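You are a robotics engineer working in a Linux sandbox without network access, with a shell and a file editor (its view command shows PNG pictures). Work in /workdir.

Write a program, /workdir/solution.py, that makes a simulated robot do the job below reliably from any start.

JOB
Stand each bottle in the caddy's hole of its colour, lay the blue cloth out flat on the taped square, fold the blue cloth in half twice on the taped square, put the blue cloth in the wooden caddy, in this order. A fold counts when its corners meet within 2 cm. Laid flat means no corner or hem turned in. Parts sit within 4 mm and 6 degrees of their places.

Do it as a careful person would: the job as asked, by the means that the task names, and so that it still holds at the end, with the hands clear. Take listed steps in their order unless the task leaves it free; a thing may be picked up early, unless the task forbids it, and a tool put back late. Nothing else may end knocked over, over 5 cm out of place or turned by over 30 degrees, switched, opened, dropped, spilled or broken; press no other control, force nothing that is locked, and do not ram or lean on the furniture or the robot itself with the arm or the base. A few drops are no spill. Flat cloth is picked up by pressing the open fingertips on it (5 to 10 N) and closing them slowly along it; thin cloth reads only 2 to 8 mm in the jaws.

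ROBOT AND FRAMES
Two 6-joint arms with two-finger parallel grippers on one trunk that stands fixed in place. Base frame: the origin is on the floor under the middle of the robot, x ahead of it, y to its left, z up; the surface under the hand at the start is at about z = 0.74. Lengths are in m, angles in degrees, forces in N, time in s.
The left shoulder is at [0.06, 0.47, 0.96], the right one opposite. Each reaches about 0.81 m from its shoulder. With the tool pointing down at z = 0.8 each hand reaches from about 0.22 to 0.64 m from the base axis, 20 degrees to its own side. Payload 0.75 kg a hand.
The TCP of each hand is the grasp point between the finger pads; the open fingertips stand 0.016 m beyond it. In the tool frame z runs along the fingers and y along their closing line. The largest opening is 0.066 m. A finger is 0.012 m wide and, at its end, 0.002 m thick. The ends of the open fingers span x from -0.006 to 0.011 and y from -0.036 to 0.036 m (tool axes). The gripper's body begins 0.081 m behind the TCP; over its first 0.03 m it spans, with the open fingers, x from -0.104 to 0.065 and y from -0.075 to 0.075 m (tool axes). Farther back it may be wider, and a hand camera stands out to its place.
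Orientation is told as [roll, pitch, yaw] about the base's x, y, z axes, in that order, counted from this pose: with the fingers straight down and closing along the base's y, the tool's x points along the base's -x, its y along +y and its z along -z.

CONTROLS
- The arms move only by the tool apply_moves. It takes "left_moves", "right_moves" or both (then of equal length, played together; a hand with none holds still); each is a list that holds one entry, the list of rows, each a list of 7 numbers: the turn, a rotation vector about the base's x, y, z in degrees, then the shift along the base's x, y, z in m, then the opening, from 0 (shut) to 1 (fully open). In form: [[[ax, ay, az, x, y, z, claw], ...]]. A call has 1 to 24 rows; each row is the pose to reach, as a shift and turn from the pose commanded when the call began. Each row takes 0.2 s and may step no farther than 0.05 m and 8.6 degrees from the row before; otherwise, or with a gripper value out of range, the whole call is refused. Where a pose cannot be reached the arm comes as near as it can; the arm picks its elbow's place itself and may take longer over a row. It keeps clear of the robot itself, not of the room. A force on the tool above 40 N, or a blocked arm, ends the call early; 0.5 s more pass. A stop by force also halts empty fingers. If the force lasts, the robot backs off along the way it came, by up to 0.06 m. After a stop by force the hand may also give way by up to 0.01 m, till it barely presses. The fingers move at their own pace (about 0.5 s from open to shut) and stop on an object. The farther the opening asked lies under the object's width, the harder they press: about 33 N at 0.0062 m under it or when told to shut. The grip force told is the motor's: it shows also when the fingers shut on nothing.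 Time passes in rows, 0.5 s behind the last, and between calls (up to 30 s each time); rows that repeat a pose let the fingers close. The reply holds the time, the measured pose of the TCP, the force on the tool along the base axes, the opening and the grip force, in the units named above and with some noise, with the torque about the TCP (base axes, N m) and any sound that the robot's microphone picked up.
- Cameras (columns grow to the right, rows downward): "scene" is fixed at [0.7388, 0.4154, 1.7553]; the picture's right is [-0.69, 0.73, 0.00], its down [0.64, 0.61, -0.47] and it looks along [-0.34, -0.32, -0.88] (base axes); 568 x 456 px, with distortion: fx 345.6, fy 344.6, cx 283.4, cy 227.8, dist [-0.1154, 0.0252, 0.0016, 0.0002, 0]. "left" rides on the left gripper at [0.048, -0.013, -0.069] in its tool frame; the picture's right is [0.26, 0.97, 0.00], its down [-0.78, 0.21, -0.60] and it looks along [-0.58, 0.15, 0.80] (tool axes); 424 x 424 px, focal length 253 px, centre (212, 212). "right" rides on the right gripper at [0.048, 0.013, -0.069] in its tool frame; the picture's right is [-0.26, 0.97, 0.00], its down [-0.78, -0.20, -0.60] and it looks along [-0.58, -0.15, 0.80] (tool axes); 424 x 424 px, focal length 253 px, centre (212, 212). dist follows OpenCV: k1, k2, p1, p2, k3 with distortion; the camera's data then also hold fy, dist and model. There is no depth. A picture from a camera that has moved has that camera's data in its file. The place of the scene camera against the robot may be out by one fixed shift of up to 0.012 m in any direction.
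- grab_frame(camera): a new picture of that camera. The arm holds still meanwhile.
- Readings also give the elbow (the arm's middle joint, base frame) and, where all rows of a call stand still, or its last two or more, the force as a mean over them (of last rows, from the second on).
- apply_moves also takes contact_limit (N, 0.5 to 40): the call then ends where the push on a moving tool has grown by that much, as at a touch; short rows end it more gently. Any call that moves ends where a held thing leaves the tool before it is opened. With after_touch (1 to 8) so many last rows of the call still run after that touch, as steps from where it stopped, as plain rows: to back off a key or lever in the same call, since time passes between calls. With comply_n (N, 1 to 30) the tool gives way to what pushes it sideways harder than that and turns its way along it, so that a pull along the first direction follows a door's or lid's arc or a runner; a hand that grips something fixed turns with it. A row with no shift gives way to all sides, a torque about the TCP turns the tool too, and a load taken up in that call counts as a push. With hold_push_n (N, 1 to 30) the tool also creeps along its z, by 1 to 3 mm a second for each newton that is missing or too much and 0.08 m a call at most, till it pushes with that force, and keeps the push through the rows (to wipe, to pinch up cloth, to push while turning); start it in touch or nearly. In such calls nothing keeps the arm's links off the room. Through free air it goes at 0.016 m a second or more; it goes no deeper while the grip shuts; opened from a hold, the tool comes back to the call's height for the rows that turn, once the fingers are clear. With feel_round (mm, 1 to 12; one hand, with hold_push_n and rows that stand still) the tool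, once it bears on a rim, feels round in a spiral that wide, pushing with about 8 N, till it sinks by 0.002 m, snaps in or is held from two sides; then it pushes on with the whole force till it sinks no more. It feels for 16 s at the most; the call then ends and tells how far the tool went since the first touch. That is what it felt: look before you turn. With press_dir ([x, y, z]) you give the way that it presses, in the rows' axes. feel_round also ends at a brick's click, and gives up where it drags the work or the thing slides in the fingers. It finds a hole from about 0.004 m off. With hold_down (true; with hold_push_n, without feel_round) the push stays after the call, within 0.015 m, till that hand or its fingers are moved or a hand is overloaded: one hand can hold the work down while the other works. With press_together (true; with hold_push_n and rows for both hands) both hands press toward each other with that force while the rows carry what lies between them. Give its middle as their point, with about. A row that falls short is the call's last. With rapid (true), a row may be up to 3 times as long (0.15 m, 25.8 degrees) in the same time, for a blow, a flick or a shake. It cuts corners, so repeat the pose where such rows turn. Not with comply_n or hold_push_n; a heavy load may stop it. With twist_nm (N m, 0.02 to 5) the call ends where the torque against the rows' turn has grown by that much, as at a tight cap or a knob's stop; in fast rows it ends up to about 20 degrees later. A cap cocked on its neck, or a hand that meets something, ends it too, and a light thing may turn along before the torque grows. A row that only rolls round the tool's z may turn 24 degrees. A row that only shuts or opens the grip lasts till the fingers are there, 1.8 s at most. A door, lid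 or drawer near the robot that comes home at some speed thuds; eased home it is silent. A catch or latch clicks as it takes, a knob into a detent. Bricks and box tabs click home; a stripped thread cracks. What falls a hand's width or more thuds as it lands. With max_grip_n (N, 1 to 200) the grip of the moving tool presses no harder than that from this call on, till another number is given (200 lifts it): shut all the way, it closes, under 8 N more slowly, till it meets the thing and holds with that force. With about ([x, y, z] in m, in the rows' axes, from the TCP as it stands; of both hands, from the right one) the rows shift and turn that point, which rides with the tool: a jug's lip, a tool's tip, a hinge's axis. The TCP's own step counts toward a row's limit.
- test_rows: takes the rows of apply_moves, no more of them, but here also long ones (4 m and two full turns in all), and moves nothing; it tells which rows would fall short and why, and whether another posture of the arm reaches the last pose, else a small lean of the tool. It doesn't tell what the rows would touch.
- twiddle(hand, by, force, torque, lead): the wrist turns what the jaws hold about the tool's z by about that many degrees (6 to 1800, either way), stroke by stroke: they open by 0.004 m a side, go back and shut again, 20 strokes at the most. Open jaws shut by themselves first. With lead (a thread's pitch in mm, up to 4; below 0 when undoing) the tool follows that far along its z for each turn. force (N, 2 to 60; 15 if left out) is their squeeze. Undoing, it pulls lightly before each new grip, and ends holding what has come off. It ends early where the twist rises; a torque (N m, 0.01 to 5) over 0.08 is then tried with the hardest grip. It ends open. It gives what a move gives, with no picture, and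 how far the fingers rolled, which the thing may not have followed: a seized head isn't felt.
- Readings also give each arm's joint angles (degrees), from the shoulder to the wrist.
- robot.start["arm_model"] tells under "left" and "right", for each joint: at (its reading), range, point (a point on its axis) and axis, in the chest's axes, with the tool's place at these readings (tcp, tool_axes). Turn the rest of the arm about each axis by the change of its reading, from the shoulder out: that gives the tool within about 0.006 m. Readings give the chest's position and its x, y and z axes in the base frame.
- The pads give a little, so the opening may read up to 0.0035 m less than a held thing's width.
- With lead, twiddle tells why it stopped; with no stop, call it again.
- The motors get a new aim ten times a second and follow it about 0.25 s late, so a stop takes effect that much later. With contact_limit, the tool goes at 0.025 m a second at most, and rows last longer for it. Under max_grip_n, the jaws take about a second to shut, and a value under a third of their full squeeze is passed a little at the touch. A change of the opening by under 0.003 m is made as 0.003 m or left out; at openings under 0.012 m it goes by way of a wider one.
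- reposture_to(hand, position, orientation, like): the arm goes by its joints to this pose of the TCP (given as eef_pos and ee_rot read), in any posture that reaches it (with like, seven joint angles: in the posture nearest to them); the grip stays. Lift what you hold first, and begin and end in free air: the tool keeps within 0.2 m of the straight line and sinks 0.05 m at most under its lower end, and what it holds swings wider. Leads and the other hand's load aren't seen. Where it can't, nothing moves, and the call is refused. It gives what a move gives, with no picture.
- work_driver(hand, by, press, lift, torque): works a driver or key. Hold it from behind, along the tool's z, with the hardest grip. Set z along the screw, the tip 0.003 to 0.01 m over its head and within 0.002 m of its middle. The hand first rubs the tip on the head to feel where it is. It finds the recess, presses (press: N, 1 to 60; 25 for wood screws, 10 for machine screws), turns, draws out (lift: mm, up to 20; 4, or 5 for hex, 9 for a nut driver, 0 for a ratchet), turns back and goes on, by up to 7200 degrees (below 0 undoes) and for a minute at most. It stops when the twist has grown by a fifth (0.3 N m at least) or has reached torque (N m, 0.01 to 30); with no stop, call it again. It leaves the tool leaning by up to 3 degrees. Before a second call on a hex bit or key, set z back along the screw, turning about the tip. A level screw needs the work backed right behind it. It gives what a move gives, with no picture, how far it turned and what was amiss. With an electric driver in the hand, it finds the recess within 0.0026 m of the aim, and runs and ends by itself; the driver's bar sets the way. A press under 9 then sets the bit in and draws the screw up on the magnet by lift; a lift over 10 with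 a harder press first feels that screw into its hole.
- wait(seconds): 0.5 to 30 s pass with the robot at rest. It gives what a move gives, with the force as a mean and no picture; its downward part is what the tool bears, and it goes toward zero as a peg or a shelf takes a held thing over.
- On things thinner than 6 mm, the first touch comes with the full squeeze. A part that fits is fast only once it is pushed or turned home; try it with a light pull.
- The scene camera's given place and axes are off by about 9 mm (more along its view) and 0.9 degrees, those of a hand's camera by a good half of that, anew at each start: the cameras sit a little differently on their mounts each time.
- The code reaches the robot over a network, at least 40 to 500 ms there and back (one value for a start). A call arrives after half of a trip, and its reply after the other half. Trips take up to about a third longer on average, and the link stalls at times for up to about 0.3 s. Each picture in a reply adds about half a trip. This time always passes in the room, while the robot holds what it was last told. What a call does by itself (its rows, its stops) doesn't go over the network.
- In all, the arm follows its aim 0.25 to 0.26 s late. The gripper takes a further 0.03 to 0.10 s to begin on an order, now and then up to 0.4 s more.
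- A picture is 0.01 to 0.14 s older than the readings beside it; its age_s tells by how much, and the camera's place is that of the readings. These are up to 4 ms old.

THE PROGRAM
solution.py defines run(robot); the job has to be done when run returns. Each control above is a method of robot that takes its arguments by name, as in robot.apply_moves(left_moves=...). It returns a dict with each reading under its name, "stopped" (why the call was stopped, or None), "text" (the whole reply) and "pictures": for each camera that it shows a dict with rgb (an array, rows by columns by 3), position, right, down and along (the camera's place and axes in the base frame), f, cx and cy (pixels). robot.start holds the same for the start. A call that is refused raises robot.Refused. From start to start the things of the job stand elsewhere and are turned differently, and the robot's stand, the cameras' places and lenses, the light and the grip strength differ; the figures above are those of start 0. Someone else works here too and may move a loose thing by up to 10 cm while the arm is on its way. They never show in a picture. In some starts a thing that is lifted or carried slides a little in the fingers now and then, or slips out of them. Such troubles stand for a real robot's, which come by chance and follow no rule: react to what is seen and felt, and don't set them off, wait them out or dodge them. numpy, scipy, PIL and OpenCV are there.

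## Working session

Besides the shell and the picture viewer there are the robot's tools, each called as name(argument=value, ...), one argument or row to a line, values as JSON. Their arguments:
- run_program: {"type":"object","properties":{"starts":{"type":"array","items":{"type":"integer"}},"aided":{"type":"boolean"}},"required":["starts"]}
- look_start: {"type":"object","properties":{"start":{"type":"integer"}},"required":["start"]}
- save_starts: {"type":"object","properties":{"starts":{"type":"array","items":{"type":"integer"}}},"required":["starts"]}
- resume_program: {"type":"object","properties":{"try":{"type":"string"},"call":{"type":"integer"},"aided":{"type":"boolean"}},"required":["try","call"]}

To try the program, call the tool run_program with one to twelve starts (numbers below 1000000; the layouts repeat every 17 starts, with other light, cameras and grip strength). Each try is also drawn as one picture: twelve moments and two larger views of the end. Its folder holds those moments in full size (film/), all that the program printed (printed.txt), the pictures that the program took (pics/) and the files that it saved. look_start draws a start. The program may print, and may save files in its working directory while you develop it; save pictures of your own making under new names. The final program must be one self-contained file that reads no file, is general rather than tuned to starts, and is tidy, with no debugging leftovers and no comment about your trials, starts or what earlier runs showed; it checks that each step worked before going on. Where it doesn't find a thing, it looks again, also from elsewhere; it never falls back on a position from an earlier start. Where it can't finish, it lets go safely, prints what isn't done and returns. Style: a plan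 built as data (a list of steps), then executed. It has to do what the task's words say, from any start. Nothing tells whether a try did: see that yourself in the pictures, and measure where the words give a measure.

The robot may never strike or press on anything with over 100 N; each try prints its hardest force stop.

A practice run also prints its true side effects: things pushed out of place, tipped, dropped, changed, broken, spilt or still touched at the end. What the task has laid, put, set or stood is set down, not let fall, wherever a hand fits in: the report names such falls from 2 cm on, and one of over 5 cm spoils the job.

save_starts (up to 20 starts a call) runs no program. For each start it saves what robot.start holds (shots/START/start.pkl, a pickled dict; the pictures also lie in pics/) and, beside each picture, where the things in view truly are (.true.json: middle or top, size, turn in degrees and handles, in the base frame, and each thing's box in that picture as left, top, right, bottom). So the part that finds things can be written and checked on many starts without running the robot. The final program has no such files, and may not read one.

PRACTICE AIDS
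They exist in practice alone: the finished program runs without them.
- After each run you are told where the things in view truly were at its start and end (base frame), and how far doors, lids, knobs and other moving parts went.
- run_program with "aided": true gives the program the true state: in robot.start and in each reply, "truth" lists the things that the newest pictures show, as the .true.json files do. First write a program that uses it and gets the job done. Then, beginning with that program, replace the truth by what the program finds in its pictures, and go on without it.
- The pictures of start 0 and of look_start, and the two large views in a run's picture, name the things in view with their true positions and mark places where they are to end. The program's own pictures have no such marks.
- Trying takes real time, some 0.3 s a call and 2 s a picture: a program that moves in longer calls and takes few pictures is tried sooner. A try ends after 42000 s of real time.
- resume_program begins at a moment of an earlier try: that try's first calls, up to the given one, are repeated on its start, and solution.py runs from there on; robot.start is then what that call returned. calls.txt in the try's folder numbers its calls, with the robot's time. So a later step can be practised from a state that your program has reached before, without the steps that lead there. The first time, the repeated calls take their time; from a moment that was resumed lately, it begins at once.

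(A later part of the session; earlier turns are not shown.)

```bash
cd /workdir/dev; sed -n 345,422p m1_core.py; cat m3_see_cloth.py
```

```text
            self.information = information + slopes @ weight @ slopes.T
            self.evidence = evidence + slopes @ weight @ (errors @ slopes - base)
            self.errors = np.linalg.solve(self.information, self.evidence)


class Arm:
    """One arm: its kinematics and what it was last told."""

    def __init__(self, name, start, calibration):
        self.name, self.side, self.calibration = name, SIDE[name], calibration
        self.share = slice(0, 15) if name == "left" else slice(15, 30)
        model = start["arm_model"][name]
        origin, axes = np.array(start["chest position"]), np.array(start["chest axes"])
        self.zero = np.array(model["at"])[JOINTS]
        self.limits = np.array(model["range"], float)[JOINTS].T
        self.limits[0, 2] = LEAST_BEND
        self.pivots = origin + np.array(model["point"])[JOINTS] @ axes
        self.axes = unit(np.array(model["axis"])[JOINTS] @ axes)
        self.home = (origin + np.array(model["tcp"]) @ axes,
                     Rotation.from_matrix((np.array(model["tool_axes"]) @ axes).T).as_matrix())
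        self.wrist = -TIP - UP * ((self.home[0] - self.pivots[4]) @ self.home[1][:, 2])
        self.mount_known, self.calibrations = False, 0
        self.q = self.zero.copy()
        self.read(start)
        view = View(start["pictures"][name])
        p, R = self.forward(self.q)[:2]
        self.mount = ((view.p - p) @ R, R.T @ view.R)
        self.claw = min(1.0, self.opening / JAW)
        self.resume()

    @property
    def errors(self):
        return self.calibration.errors[self.share]

    @property
    def shoulder(self):
        origin, axes = self.calibration.stand()
        return origin + axes @ (self.pivots[1] + self.errors[6:9])

    def forward(self, q):
        """The TCP's place, axes and Jacobian as the motors tell them."""
        turns = exp_rot(self.axes * np.radians(q - self.zero)[:, None])
        R, shift, pivots, axes = np.eye(3), np.zeros(3), [], []
        for turn, pivot, axis in zip(turns, self.pivots, self.axes):
            pivots.append(R @ pivot + shift)
            axes.append(R @ axis)
            R = R @ turn
            shift = pivots[-1] - R @ pivot
        p = R @ self.home[0] + shift
        return p, R @ self.home[1], np.vstack([np.cross(axes, p - np.array(pivots)).T, np.array(axes).T])

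    def inverse(self, p, R, q):
        """Joint angles near q for that TCP pose, and by how much they miss it."""
        weight = np.array([1, 1, 1, 0.2, 0.2, 0.2])
        for _ in range(40):
            p_now, R_now, jacobian = self.forward(q)
            miss = np.r_[p - p_now, log_rot(R @ R_now.T)] * weight
            if np.linalg.norm(miss) < 1e-4:
                break
            jacobian = jacobian * weight[:, None]
            step = np.degrees(np.linalg.solve(jacobian.T @ jacobian + 2e-5 * np.eye(6), jacobian.T @ miss))
            q = np.clip(q + step * min(1.0, 15 / np.abs(step).max()), *self.limits)
        return q, float(np.linalg.norm(miss))

    def true_tcp(self, q):
        p, R = self.forward(q + np.degrees(self.errors[:6]))[:2]
        origin, axes = self.calibration.stand()
        return origin + axes @ (p + self.errors[6:9]), axes @ R

    def pose(self, q=None):
        """Where the fingertips truly are."""
        p, R = self.true_tcp(self.q if q is None else q)
        return p + R @ TIP, R

    def solve(self, p, R, q=None):
        """The motor readings (near q) that bring the fingertips to that pose, and by how much they miss it."""
        facing, offsets = self.facing(p), np.degrees(self.errors[:6])
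        usual = np.array([-self.side * facing, 30, 75, 0, 70, self.side * wrap(swing_and_yaw(R)[1] - facing)])
# ---------------------------------------------------------------- seeing the cloth

CLOTH = np.array([0.256, 0.274])
HEAP_AREA, STRIDE = 0.006, 0.002


def blueness(view):
    """Per pixel: about 1 on the blue cloth, 0 or less on the table and the other things."""
    red, green, blue = np.moveaxis(view.log - view.grey, -1, 0)
    return np.minimum(blue - red, 2.6 * (blue - green))


def side_of(points):
    """The line through a stretch of outline, its direction from first to last, and how much it wavers."""
    line = fit_line(points)
    way = np.array([line[1], -line[0]])
    return line, way * np.sign(way @ (points[-1] - points[0]) + 1e-12), float(np.std(points @ line[:2]))


class Vertex:
    """A pointed place of an outline, with the ways along its two sides."""

    def __init__(self, points, index):
        self.index = index
        sides = [side_of(points[(index + sign * np.arange(3, 18)) % len(points)]) for sign in (-1, 1)]
        self.ways = np.array([side[1] for side in sides])
        self.angle = (heading(self.ways[0]) - heading(self.ways[1])) % 360
        self.outward = -along(heading(self.ways[1]) + self.angle / 2)
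        self.apex = crossing(sides[0][0], sides[1][0])
        self.blunt = float(np.linalg.norm(points - self.apex, axis=1).min())
        self.waver = sides[0][2] + sides[1][2]
        self.place = self.apex if self.blunt < 0.005 else points[index]

    @property
    def unlike_corner(self):
        """Below about 2 for a corner of the cloth that lies free."""
        return abs(self.angle - 88) / 15 + max(0.0, self.blunt - 0.0015) / 0.0015 + self.waver / 0.0012


class Outline:
    """The cloth's outline on the table, anticlockwise, as far as all the views agree on it."""

    def __init__(self, views, centre=(0.0, 0.0), reach=0.32, height=0.002):
        cell = reach / 250
        run = np.arange(-250, 251) * cell
        places = at(np.asarray(centre)[:2] + np.stack(np.meshgrid(run, run), -1), height)
        blue = np.full(places.shape[:2], np.inf)
        for view in views:
            shade, clear = np.moveaxis(view.sample(np.dstack([blueness(view), view.clear]), places), -1, 0)
            blue = np.where(clear > 0.99, np.minimum(blue, shade), blue)
        unseen = np.isinf(blue)
        unseen[[0, -1]] = unseen[:, [0, -1]] = True
        mask = cv2.morphologyEx((~unseen & (blue > 0.27)).astype(np.uint8), cv2.MORPH_CLOSE, np.ones((3, 3), np.uint8))
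        contours = cv2.findContours(mask, cv2.RETR_EXTERNAL, cv2.CHAIN_APPROX_NONE)[0]
        contour = max(contours, key=cv2.contourArea, default=None)
        self.area = 0.0 if contour is None else cv2.contourArea(contour) * cell ** 2
        self.found, self.vertices = self.area > 0.0008, []
        if not self.found:
            return
        moments = cv2.moments(contour)
        self.centre = places[0, 0, :2] + cell * np.array([moments["m10"], moments["m01"]]) / moments["m00"]
        ring = gaussian_filter1d(contour[::-1, 0].astype(float), 0.0012 / cell, axis=0, mode="wrap")
        lengths = np.r_[0, np.cumsum(np.linalg.norm(np.diff(ring, axis=0), axis=1))] * cell
        ring = np.stack([np.interp(np.arange(0, lengths[-1], STRIDE), lengths, column) for column in ring.T], -1)
        self.points = places[0, 0, :2] + cell * ring
        self.true_edge = read_pixels(cv2.dilate(unseen.astype(np.float32), np.ones((5, 5), np.uint8)), ring) < 0.01
        back, on = np.roll(self.points, 10, 0) - self.points, np.roll(self.points, -10, 0) - self.points
        angles = np.degrees(np.arctan2(back[:, 1], back[:, 0]) - np.arctan2(on[:, 1], on[:, 0])) % 360
        pointed = (angles < 145) & (angles == minimum_filter1d(angles, 19, mode="wrap"))
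        pointed &= minimum_filter1d(self.true_edge, 21, mode="wrap")
        self.vertices = [Vertex(self.points, index) for index in np.flatnonzero(pointed)]

    def depth(self, place):
        """How far a place lies inside the outline; below zero outside it."""
        return cv2.pointPolygonTest(self.points.astype(np.float32) * 1000, tuple(1000 * float(x) for x in place[:2]), True) / 1000

    def hems(self):
        """(doubt, corner, corner) for the pairs of vertices that may be the two ends of one hem, anticlockwise."""
        found = []
        for first, second in permutations(self.vertices, 2):
            chord, length = second.place - first.place, dist(second.place, first.place)
            aims = abs(wrap(heading(first.ways[1]) - heading(chord))) + abs(wrap(heading(second.ways[0]) - heading(-chord)))
            stretch = np.roll(self.points, -first.index, 0)[:(second.index - first.index) % len(self.points) + 1]
            bulge = np.abs((stretch - first.place) @ along(heading(chord) - 90)).max()
            misfit = max(0.0, CLOTH[0] - length) / 0.02 + max(0.0, length - CLOTH[1]) / 0.005
            flaws = sorted(min(vertex.unlike_corner, 5.0) for vertex in (first, second))
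            doubt = aims / 18 + min(bulge, 0.04) / 0.025 + misfit + flaws[0] / 1.5 + flaws[1] / 4
            if doubt < 7.5:
                found.append((doubt, first, second))
        return found

    @cached_property
    def box(self):
        """The near right, far right, far left and near left corner of the smallest rectangle around the outline."""
        corners = cv2.boxPoints(cv2.minAreaRect(self.points.astype(np.float32) * 1000)).astype(float) / 1000
        return np.array(sorted(corners, key=lambda corner: (heading(corner - corners.mean(0)) + 180) % 360))

    @property
    def sides(self):
        """The box's length away from the robot, and across."""
        return np.linalg.norm(self.box[[1, 3]] - self.box[0], axis=1)

    @property
    def skew(self):
        return heading(self.box[1] - self.box[0])

    @property
    def gaps(self):
        """How far the box's corners lie off the cloth."""
        return np.array([-self.depth(corner) for corner in self.box])

    def corners(self):
        """The vertices at the box's four corners."""
        if len(self.vertices) < 4:
            raise Trouble("the cloth shows no four corners")
        return [min(self.vertices, key=lambda vertex: dist(vertex.place, corner)) for corner in self.box]

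    def is_spread(self, slack):
        """Whether the outline is as long and as wide as the whole cloth, and fills its box."""
        return (np.sort(self.sides) > CLOTH - slack).all() and self.area > (0.965 - 4 * slack) * self.sides.prod()

    def is_on_square(self):
        return (np.abs(self.points).max(0) < SQUARE_HALF + 0.005).all() and abs(self.skew) < 12
```

```bash
cd /workdir/dev; cat m5_cloth.py
```

```text
# ---------------------------------------------------------------- handling the cloth

TUNE = dict(bite=0.028, tip_bite=0.035, fold_bite=0.024, fold_wipe=0.03, fold2_shift=0.0, stow="spine", stow_bite=0.028, stow_wipe=0.0, stroke=0.004)
HOVER, HANG = 0.09, 0.37
INSET, PRESS, LAYER = 0.016, 7.0, 0.002
AHEAD, NOWHERE = np.array([1.0, 0.0]), np.zeros(2)
NEAR_EDGE = -0.19
# Where the left hand goes to look for the cloth, and the right hand likewise: place and heading.
SEARCH = (((-0.05, 0.3), 0), ((-0.05, 0.12), -30), ((-0.08, 0.5), 40))


def overlooking(hand):
    return to([-0.08, SIDE[hand] * 0.21, TABLE + 0.35], tool(-SIDE[hand] * 90, 10), 1.0)


class Pinch:
    """A way to take the cloth's edge: one fingertip on the table beside it, the other bite inside it."""

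    def __init__(self, arm, edge, outward, bite, sense, lean, layers=1, vertex=None):
        self.arm, self.hand, self.edge, self.outward, self.bite = arm, arm.name, edge, outward, bite
        self.sense, self.lean, self.layers, self.vertex = sense, lean, layers, vertex
        self.opening, self.yaw = min(JAW, bite + 0.02), heading(outward) - 90 * sense
        self.R = exp_rot(np.cross(UP, [*outward, 0]) * np.radians(1 + layers)) @ tool(self.yaw, lean)
        # Where the hand stood before and after it shut.
        self.start = self.grip = None

    @property
    def place(self):
        return self.edge + self.outward * (self.opening / 2 - self.bite)

    @cached_property
    def shape(self):
        return hand_shape(at(self.place), self.R, self.opening)

    @property
    def awkwardness(self):
        return abs(self.lean) / 20 + max(0.0, abs(wrap(self.yaw - self.arm.facing(self.place))) - 100) / 40

    def facing(self, way, lean=0.0):
        """The hand's axes with the held edge turned to lead the given way."""
        return tool(heading(way) - 90 * self.sense, lean)


def easiest(pinches):
    if not pinches:
        raise Trouble("the cloth is out of reach")
    return min(pinches, key=lambda pinch: pinch.awkwardness)


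class Cloth:
    """Both hands' work on the cloth."""

    def __init__(self, rig, bottles):
        self.rig, self.bottles, self.arms = rig, bottles, rig.arms
        self.chance = np.random.default_rng(0)
        self.seen, self.seen_at = None, None
        self.spreads, self.strokes, self.near_misses, self.flat_sides = 0, 0, 0, CLOTH

    # Looking.

    def outline(self):
        """The cloth on and around the square, seen anew if a hand has moved since."""
        if self.seen_at != self.rig.moves:
            self.rig.move(leg(**{hand: overlooking(hand) for hand in HANDS}), leg(rows=2, left=to(), right=to()))
            self.seen, self.seen_at = Outline([self.rig.look(hand) for hand in HANDS]), self.rig.moves
            report_cloth(self.seen)  #dev
        return self.seen

    def find(self):
        """The cloth wherever it lies."""
        heap = Outline([self.rig.look("scene")], (0.05, 0.0), 0.65)
        for place, yaw in SEARCH:
            if heap.area > HEAP_AREA:
                break
            self.rig.move(leg(**{h: to(at(np.array(place) * [1, SIDE[h]], 0.35), tool(SIDE[h] * yaw), 1.0) for h in HANDS}),
                          leg(left=to(), right=to()))
            heap = max((Outline([self.rig.look(h)], (0.05, 0.0), 0.65) for h in HANDS), key=lambda found: found.area)
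        if heap.area < HEAP_AREA:
            raise Trouble("the blue cloth is not to be seen")
        return heap

    def aim_anew(self, pinch):
        """Corrects a pinch by a look from close above."""
        near = Outline([self.rig.look(pinch.hand)], pinch.place, 0.16)
        if pinch.vertex is not None:
            shifts = [v.place - pinch.vertex.place for v in near.vertices if v.outward @ pinch.vertex.outward > 0.8]
            shift = min(shifts, key=np.linalg.norm, default=np.ones(2))
            if np.linalg.norm(shift) < 0.018:
                pinch.edge = pinch.edge + shift
                say("   vertex shift", pinch.hand, np.round(shift * 1000, 1))  #dev
                return
        steps = np.arange(0.025, -0.025, -0.001)
        inside = [step for step in steps if near.found and near.depth(pinch.edge + step * pinch.outward) > 0]
        say("   edge shift", pinch.hand, inside[:1])  #dev
        if not inside or inside[0] == steps[0]:
            raise Trouble("the cloth's edge is not where it was")
        pinch.edge = pinch.edge + inside[0] * pinch.outward

    # Pinching.

    def pinches(self, hand, edge, outward, bite, senses=(1, -1), **more):
        """The pinches at an edge that the arm can make clear of the caddy and its bottles."""
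        options = [Pinch(self.arms[hand], edge, outward, bite, sense, lean, **more)
                   for sense, lean in product(senses, (0, 8, 16, 24, 32, -8, -16))]
        return [pinch for pinch in options if pinch.place[0] > NEAR_EDGE and self.is_clear(pinch.shape)
                and all(pinch.arm.reaches(at(pinch.place, height), pinch.R) for height in (0, 0.04))]

    def is_clear(self, shape):
        caddy, low = self.bottles.caddy, shape[shape[:, 2] < TABLE + RIM + 0.008, :2]
        return self.bottles.clearance(shape) > 0.012 and not (caddy.covers(low, 0.008) & ~caddy.in_tray(low, -0.008)).any()

    def holds(self, hand):
        return self.arms[hand].claw < 0.01 and self.arms[hand].opening > 0.0004

    def take(self, *pinches, look=True):
        """Presses the open fingertips down, shuts them slowly and lifts a little."""
        rig, hands = self.rig, [pinch.hand for pinch in pinches]

        def at_height(height):
            floors = {p: p.layers * LAYER / 2 + CADDY_FLOOR * self.bottles.caddy.in_tray(p.place) for p in pinches}
            return {p.hand: to(at(p.place, floors[p] + height), p.R, p.opening / JAW) for p in pinches}

        if look:
            rig.move(leg(**{p.hand: to(at(p.place, HOVER), p.R, 1.0) for p in pinches}), leg(**{h: to() for h in hands}))
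            for pinch in pinches:
                self.aim_anew(pinch)
        rig.move(leg(0.03, **at_height(0.02)), leg(0.01, **at_height(0.007)))
        rig.settle(hands, 0.003)
        rig.move(leg(**at_height(0.0)), free=False)
        push = rig.press(hands, PRESS)
        for pinch in pinches:
            pinch.start = pinch.arm.pose()[0][:2]
            rig.look(pinch.hand, "down")  #dev
        for rows in (6, 2, 1):
            with suppress(Stopped):
                rig.move(leg(rows=rows, **{h: to(claw=0.0, press=push[h] + 1) for h in hands}),
                         leg(rows=2, **{h: to(press=push[h]) for h in hands}), free=False, max_grip_n=200)
                break
        for pinch in pinches:
            pinch.grip = pinch.arm.pose()[0][:2]
            say("   shut", pinch.hand, "lean", pinch.lean, "off", np.round((pinch.start - pinch.place) * 1000, 1), "slid out", round((pinch.grip - pinch.start) @ pinch.outward * 1000, 1), "F", pinch.arm.force)  #dev
        rig.move(leg(0.012, rows=2, **{pinch.hand: to(at(pinch.grip, 0.028)) for pinch in pinches}))
        for pinch in pinches:  #dev
            rig.look(pinch.hand, "up"); report_hold(pinch)  #dev
        self.check_holds(hands)

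    def check_holds(self, hands):
        if not all(self.holds(hand) for hand in hands):
            raise Trouble("the cloth is not in the fingers")

    def release(self, hands, way=NOWHERE, wipe=0.0, opening=0.046, lift=HOVER):
        """Opens the hands with their trailing fingers at rest, strokes on by wipe, and lifts them off."""
        def opened(advance, rise=0.0):
            goals = {}
            for hand in hands:
                p, R = self.arms[hand].aim
                p = p + np.r_[way, 0] * (opening / 2 + advance)
                slope = abs(self.arms[hand].eased(p, R)[2, 1])
                goals[hand] = to(p + (rise + slope * opening / 2) * UP, claw=opening / JAW)
            return goals

        self.rig.move(leg(rows=3, **opened(0.0)), leg(0.012, rows=2, **opened(wipe)), leg(0.025, **opened(wipe, lift)), free=False)

    def heap_on_square(self, hand):
        """Carries the cloth that hangs from one hand to the square, and draws it out there."""
        mirror = [1, SIDE[hand]]
        self.rig.move(leg(0.03, **{hand: to(at(self.arms[hand].aim[0], 0.3))}), leg(**{OTHER[hand]: resting(OTHER[hand])}),
                      leg(**{hand: to(at(np.array([-0.1, -0.05]) * mirror, 0.27), tool(-45 * SIDE[hand]))}),
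                      leg(0.035, **{hand: to(at(np.array([0.03, 0.05]) * mirror, 0.05))}),
                      leg(0.03, **{hand: to(at(np.array([0.07, 0.08]) * mirror, 0.02))}))
        self.release([hand])

    def set_free(self):
        """Lays down what the hands still hold, and lifts them off."""
        holding = [hand for hand in HANDS if self.holds(hand)]
        places = {hand: self.arms[hand].aim[0] for hand in HANDS}
        empty = {h: to(at(places[h], max(0.14, places[h][2] - TABLE)), claw=1.0) for h in HANDS if h not in holding}
        if empty:
            self.rig.move(leg(rows=2, **{h: to(claw=max(self.arms[h].claw, 0.5)) for h in empty}), leg(0.03, **empty))
        if len(holding) == 1 and (places[holding[0]][2] > TABLE + 0.15 or (np.abs(places[holding[0]][:2]) > SQUARE_HALF).any()):
            self.heap_on_square(holding[0])
        elif holding:
            middle = np.mean([places[h][:2] for h in holding], 0)
            shift = np.clip(middle, -0.12, 0.12) - middle
            self.rig.move(leg(0.03, **{h: to(at(places[h][:2] + shift, 0.012)) for h in holding}), free=False)
            self.release(holding)

    # Bringing it to the square.

    def middle_pinch(self, heap):
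        """A pinch with both fingertips on the cloth, as near its middle as may be."""
        spots = [spot for spot in grid(heap.centre, 0.16, 0.02) if heap.depth(spot) > 0.012]
        for spot in sorted(spots, key=lambda spot: dist(spot, heap.centre)):
            hand = HANDS[int(spot[1] < 0)]
            ways = [along(self.arms[hand].facing(spot) + 90 + turn) for turn in (0, -45, 45)]
            options = [pinch for way in ways for pinch in self.pinches(hand, spot + 0.013 * way, way, 0.046, [1], layers=2)]
            if options:
                return easiest(options)
        raise Trouble("the cloth is out of reach")

    def fetch(self):
        """Takes the cloth by its middle and lays it on the square."""
        pinch = self.middle_pinch(self.find())
        for height in (0.22, 0.14):
            hand = pinch.hand
            self.rig.move(leg(**{hand: to(at(pinch.place, height), pinch.R, 1.0), OTHER[hand]: resting(OTHER[hand])}), leg(**{hand: to()}))
            heap = Outline([self.rig.look(hand)], pinch.place, 0.22)
            if not heap.found:
                raise Trouble("the cloth is not where it was")
            pinch = self.middle_pinch(heap)
        say("FETCH", pinch.hand, pinch.place)  #dev
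        self.rig.move(leg(**{pinch.hand: to(at(pinch.place, HOVER), pinch.R, 1.0)}))
        self.take(pinch, look=False)
        self.heap_on_square(pinch.hand)

    # Opening it up.

    def trail(self, pinch):
        """Lets the cloth hang from one hand and draws it out across the square; the other hand then looks."""
        hand, other, side = pinch.hand, OTHER[pinch.hand], SIDE[pinch.hand]
        start, end = np.array([-0.18, -0.14 * side]), np.array([0.11, 0.17 * side])
        way = unit(end - start)
        R = tool(heading(way) - 90 * side)
        self.rig.move(leg(**{hand: to(at((pinch.grip + start) / 2, 0.25)), other: resting(other)}),
                      leg(**{hand: to(at(start, HANG), R)}), leg(rows=3, **{hand: to()}),
                      leg(0.035, **{hand: to(at(end - 0.11 * way, 0.04))}), leg(0.03, **{hand: to(at(end, 0.02))}))
        self.check_holds([hand])
        self.rig.move(leg(**{other: overlooking(other)}), leg(**{other: to()}))
        outline = Outline([self.rig.look(other)])
        SPY.log[-1]["tag"] = "trail"; report_hold(pinch)  #dev
        return outline

    def tip_pinches(self, hand, vertex):
        """The pinches at a pointed place, each with how little it is liked."""
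        return [(pinch.awkwardness + abs(turn) / 25 + 1.5 * (pinch.sense != SIDE[hand]), pinch) for turn in (0, -25, 25)
                for pinch in self.pinches(hand, vertex.place, along(heading(vertex.outward) + turn), TUNE["tip_bite"], vertex=vertex)]

    def first_hold(self, outline):
        options = [(min(vertex.unlike_corner, 6.0) + cost / 2 + self.chance.random(), pinch)
                   for vertex in sorted(outline.vertices, key=lambda v: v.unlike_corner)[:5]
                   for hand in HANDS for cost, pinch in self.tip_pinches(hand, vertex)]
        return min(options, key=lambda option: option[0], default=(0, None))[1]

    def second_hold(self, holder, outline):
        """Where the free hand takes the trailing cloth, and how long the trail is."""
        p, R = holder.pose()
        length = np.linalg.norm(outline.points - p[:2], axis=1).max() if outline.found else 0.0
        options = []
        for vertex in outline.vertices:
            span, flaw = dist(vertex.place, p[:2]), min(vertex.unlike_corner, 4.0) / 2
            dislike = flaw + 60 * (length - span)
            if length > 0.29:
                dislike = min(dislike + 1.5, 2 * flaw + 60 * max(0.0, span - 0.265) + 100 * max(0.0, 0.21 - span))
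            if dislike < 6:
                options += [(dislike + cost / 3, pinch) for cost, pinch in self.tip_pinches(OTHER[holder.name], vertex)
                            if cdist(pinch.shape, hand_shape(p, R)).min() > 0.035]
        if not options:
            raise Trouble("the trailing cloth shows no tip to take")
        return min(options, key=lambda option: option[0])[1], length

    def open_up(self, held):
        """Passes the cloth from hand to hand by its lowest tip till both hold it far apart, and lays it out."""
        say("OPEN UP", held.hand, np.round(held.edge, 3), round(held.vertex.unlike_corner, 1))  #dev
        self.rig.move(leg(**{OTHER[held.hand]: resting(OTHER[held.hand])}))
        self.take(held)
        for passes in range(4):
            second, length = self.second_hold(held.arm, self.trail(held))
            say("TRAIL", round(length, 3), (np.round(second.edge, 3), round(dist(second.edge, held.arm.pose()[0][:2]), 3), round(second.vertex.angle), round(second.vertex.unlike_corner, 1)))  #dev
            self.take(second)
            if length > 0.24 or passes == 3:
                break
            self.release([held.hand])
            held = second
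        self.lay_out(AHEAD, dict.fromkeys(HANDS, tool(0)), 0.11, 0.36)
        self.release(HANDS)

    def lay_out(self, way, axes, end, widest):
        """Lets the cloth hang taut between both hands and draws it out on the square, the given way."""
        rig = self.rig
        left, right = (self.arms[h].pose()[0][:2] for h in HANDS)
        width, turn = dist(left, right) - 0.01, wrap(heading(left - right) - 90)

        def pair(middle, height, share=0.0):
            return {h: to(at(middle + SIDE[h] * width / 2 * along(90 + share * turn), height), None if share else axes[h]) for h in HANDS}

        start = -0.21 * way
        halfway = {h: (*goal[:1], between((*self.arms[h].aim, 0, 0), (goal[0], axes[h], 0, 0), [0.5])[0][1], *goal[2:])
                   for h, goal in pair((left + right) / 4 + 0.3 * start, 0.24, 0.5).items()}
        rig.move(leg(0.03, **pair((left + right) / 2, 0.14, 1.0)), leg(**halfway), leg(**pair(0.6 * start, 0.3)), leg(**pair(start, 0.28)))
        while width < widest:
            self.check_holds(HANDS)
            width += 0.012
            rig.move(leg(rows=2, **pair(start, 0.28)), free=False)
            reached = dist(*(self.arms[h].pose()[0] for h in HANDS))
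            say("   stretch", round(width, 3), round(reached, 3), [self.arms[h].force.tolist() for h in HANDS], [self.arms[h].opening for h in HANDS])  #dev
            if reached < width - 0.009:
                width = reached - 0.001
                break
        self.check_holds(HANDS)
        rig.look("scene", "hang")  #dev
        rig.move(leg(rows=2, **pair(start, 0.28)), leg(0.03, **pair((end - 0.07) * way, 0.04)),
                 leg(0.02, **pair((end - 0.01) * way, 0.015)), leg(0.01, **pair(end * way, 0.005)), free=False)
        show(rig, "laid"); [rig.look(h, "laid") for h in HANDS]  #dev

    def hem_pinches(self, left, right, outward, bite):
        """The best two pinches for the hem between two corners, with how little they are liked; or None."""
        options = []
        for hand, corner, other in (("left", left, right), ("right", right, left)):
            inward = unit(other.place - corner.place)
            sense = 1 if wrap(heading(outward) - heading(inward)) > 0 else -1
            options.append(self.pinches(hand, corner.place + INSET * inward, outward, bite, [sense], vertex=corner))
        pairs = [(sum(abs(pinch.lean - 16) / 30 for pinch in pair), pair) for pair in product(*options)
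                 if cdist(pair[0].shape, pair[1].shape).min() > 0.045]
        return min(pairs, key=lambda option: option[0], default=None)

    def best_hem(self, outline):
        """The two pinches for the likeliest hem that the hands can take, or None."""
        options = []
        for doubt, first, second in sorted(outline.hems(), key=lambda hem: hem[0])[:6]:
            outward = along(heading(second.place - first.place) - 90)
            best = self.hem_pinches(*sorted((first, second), key=lambda vertex: -vertex.place[1]), outward, TUNE["bite"])
            say("  hem", round(doubt, 1), np.round(first.place, 3), np.round(second.place, 3), best and (round(best[0], 1), [p.lean for p in best[1]]))  #dev
            if best:
                options.append((doubt + best[0] / 2 + (1 + self.spreads) * self.chance.random(), best[1]))
        return min(options, key=lambda option: option[0], default=(0, None))[1]

    def spread(self, pair):
        """Takes the cloth by the ends of one hem and lays it out."""
        say("SPREAD", [np.round(p.edge, 3) for p in pair])  #dev
        self.take(*pair)
        way = AHEAD * pair[0].sense
        self.lay_out(way, {pinch.hand: pinch.facing(way, 16) for pinch in pair}, CLOTH.mean() / 2 - pair[0].bite - 0.012 * way[0], 0.245)
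        self.release(HANDS, way, 0.03)

    def stroke(self, corner, outward):
        """Strokes a curled corner outward with the shut fingertips, just clear of the flat cloth."""
        pinch = easiest([pinch for hand in HANDS for pinch in self.pinches(hand, corner, outward, 0.01)])
        hand, R, start = pinch.hand, tool(pinch.yaw, pinch.lean), corner - 0.07 * outward
        say("STROKE", hand, corner)  #dev
        self.rig.move(leg(**{hand: to(at(start, HOVER), R, 1.0), OTHER[hand]: resting(OTHER[hand])}), leg(**{hand: to()}))
        self.rig.look(hand, "before")  #dev
        self.rig.move(leg(0.03, **{hand: to(at(start, 0.025), claw=0.05)}), leg(0.008, **{hand: to(at(start, 0.012))}))
        self.rig.settle([hand], 0.004, 0.001)
        self.rig.move(leg(0.004, **{hand: to(at(start, TUNE["stroke"]))}), leg(0.012, **{hand: to(at(corner + 0.005 * outward, TUNE["stroke"]))}), free=False)
        show(self.rig, "stroked", hand); self.rig.look(hand, "stroked")  #dev
        self.rig.move(leg(0.025, **{hand: to(at(corner + 0.005 * outward, HOVER), claw=1.0)}))
        self.rig.look(hand, "after")  #dev

    def is_flat(self):
        outline, slack = self.outline(), 0.007 + 0.001 * min(self.near_misses, 4)
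        flat = outline.found and outline.is_spread(slack) and outline.gaps.max() < 0.005 + slack and outline.is_on_square()
        if flat:
            self.flat_sides = outline.sides
        return flat

    def flatten(self):
        """Does the next thing toward a cloth that lies flat on the square."""
        outline = self.outline()
        if outline.area < HEAP_AREA or np.abs(outline.centre).max() > SQUARE_HALF.min():
            return self.fetch()
        self.near_misses += outline.is_spread(0.015)
        if outline.is_spread(0.015) and outline.is_on_square() and 0.011 < outline.gaps.max() < 0.035 and self.strokes < 2:
            self.strokes += 1
            corner = outline.box[outline.gaps.argmax()]
            return self.stroke(corner, unit(corner - outline.centre))
        pair = self.spreads < 4 and outline.area > 0.42 * CLOTH.prod() and self.best_hem(outline)
        self.spreads, self.strokes = (self.spreads + 1 if pair else 0), 0
        if pair:
            return self.spread(pair)
        held = self.first_hold(outline)
        return self.open_up(held) if held else self.fetch()

    # Folding.

    def turn_over(self, pinches, targets):
        """Carries held edges in an arc to lie on the targets, and lets go."""
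        hands, way = [pinch.hand for pinch in pinches], -unit(sum(pinch.outward for pinch in pinches))
        ends = {}
        for pinch, target in zip(pinches, targets):
            dragged = pinch.opening / 2 + (pinch.grip - pinch.start) @ pinch.outward
            ends[pinch.hand] = target + pinch.outward * (dragged + pinch.bite - 0.004)
            say("   target", pinch.hand, np.round(target * 1000), "dragged", round(dragged * 1000), "end", np.round(ends[pinch.hand] * 1000))  #dev
        rise = np.mean([dist(pinch.grip, ends[pinch.hand]) for pinch in pinches]) / 2

        def station(share, height):
            return leg(0.025, **{p.hand: to(at(p.grip + share * (ends[p.hand] - p.grip), height)) for p in pinches})

        self.rig.move(station(0.2, 0.52 * rise), station(0.5, 0.85 * rise), station(0.75, 0.6 * rise))
        [self.rig.look(h, "arc") for h in hands]; say("   corners", cloth_mm())  #dev
        self.rig.move(station(0.96, 0.028), station(0.98, 0.02))
        self.check_holds(hands)
        self.rig.settle(hands, 0.003, 0.002)
        self.rig.move(leg(0.008, **{p.hand: to(at(ends[p.hand], 0.004 + 2 * p.layers * LAYER)) for p in pinches}), free=False)
        show(self.rig, "set", *hands); [self.rig.look(h, "set") for h in hands]; say("   corners", cloth_mm())  #dev
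        self.release(hands, way, TUNE["fold_wipe"], pinches[0].opening)
        [self.rig.look(h, "off") for h in hands]; say("   corners", cloth_mm())  #dev

    def fold_once(self):
        """Lays the far hem on the near one."""
        say("FOLD 1")  #dev
        near_right, far_right, far_left, near_left = self.outline().corners()
        best = self.hem_pinches(far_left, far_right, along(heading(far_left.place - far_right.place) - 90), TUNE["fold_bite"])
        if best is None:
            raise Trouble("the far corners are out of reach")
        self.take(*best[1])
        inward = INSET * unit(near_right.place - near_left.place)
        self.turn_over(best[1], (near_left.place + inward, near_right.place - inward))

    def is_folded(self, parts):
        outline = self.outline()
        return outline.found and (np.abs(outline.sides - self.flat_sides / parts) < 0.035).all() and outline.area > 0.75 * outline.sides.prod()

    def is_halved(self):
        return self.is_folded([2, 1])

    def fold_twice(self):
        """Lays the left end of the halved cloth on its right end."""
        say("FOLD 2")  #dev
        near_right, far_right, far_left, near_left = self.outline().corners()
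        share = 0.5 - TUNE["fold2_shift"]
        edge, target = (near.place + share * (far.place - near.place) for near, far in ((near_left, far_left), (near_right, far_right)))
        pinch = easiest(self.pinches("left", edge, unit(edge - target), TUNE["fold_bite"], [1], layers=2))
        self.rig.move(leg(right=resting("right")))
        self.take(pinch)
        self.turn_over([pinch], [target])

    def is_quartered(self):
        return self.is_folded([2, 2])

    # Putting it away.

    def stow(self):
        """Takes the folded cloth by one side and draws it into the caddy's tray."""
        say("STOW", TUNE["stow"])  #dev
        outline, caddy = self.outline(), self.bottles.caddy
        near_right, far_right, far_left, near_left = outline.box
        edge = {"spine": near_left + far_left, "open": near_right + far_right, "hems": near_left + near_right, "far": far_left + far_right, "corner": 2 * near_right}[TUNE["stow"]] / 2
        middle = outline.box.mean(0)
        pinch = easiest(self.pinches("right", edge, unit(edge - middle), TUNE["stow_bite"], layers=4))
        self.rig.move(leg(left=resting("left")))
        self.take(pinch)
        way = along(caddy.yaw + (45 if TUNE["stow"] == "corner" else 90) * pinch.sense)
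        hang = 2 * dist(edge, middle) - pinch.bite
        R, end = pinch.facing(way, -5), caddy.tray + way * (hang - pinch.bite) / 2
        start, height = end - (hang + 0.01) * way, hang + 0.08
        self.rig.move(leg(0.02, right=to(at((pinch.grip + middle) / 2, 0.6 * hang))), leg(0.025, right=to(at(middle + [0.03, 0], height))),
                      leg(0.03, right=to(at(caddy.tray + 0.19 * along(caddy.yaw + 80), height), R)),
                      leg(0.025, right=to(at(start, height))), leg(rows=3, right=to()))
        self.rig.look("scene", "hang"); self.rig.look("right", "hangr"); say("   corners", cloth_mm())  #dev
        self.check_holds(["right"])
        self.rig.move(leg(0.02, right=to(at(start, CADDY_FLOOR + hang + 0.015))),
                      leg(0.015, right=to(at(end - 0.02 * way, CADDY_FLOOR + 0.03))),
                      leg(0.01, right=to(at(end, CADDY_FLOOR + 0.012))), free=False)
        self.rig.look("right", "set"); say("   corners", cloth_mm())  #dev
        self.release(["right"], way, TUNE["stow_wipe"], 0.036, 0.14)

    def is_stowed(self):
        if self.seen_at == self.rig.moves and self.is_quartered() and self.outline().is_on_square():
            return False
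        caddy = self.bottles.caddy
        self.rig.move(leg(right=to(at(caddy.tray, 0.2), tool(caddy.yaw), 1.0)), leg(rows=2, right=to()))
        outline = Outline([self.rig.look("right")], caddy.tray, 0.2, CADDY_FLOOR + 4 * LAYER)
        SPY.log[-1]["tag"] = "end"; say("END", cloth_mm(), outline.found and (np.round(outline.sides, 3), np.round(outline.gaps, 3)))  #dev
        return outline.area > HEAP_AREA and caddy.in_tray(outline.points, 0.004).all()
```

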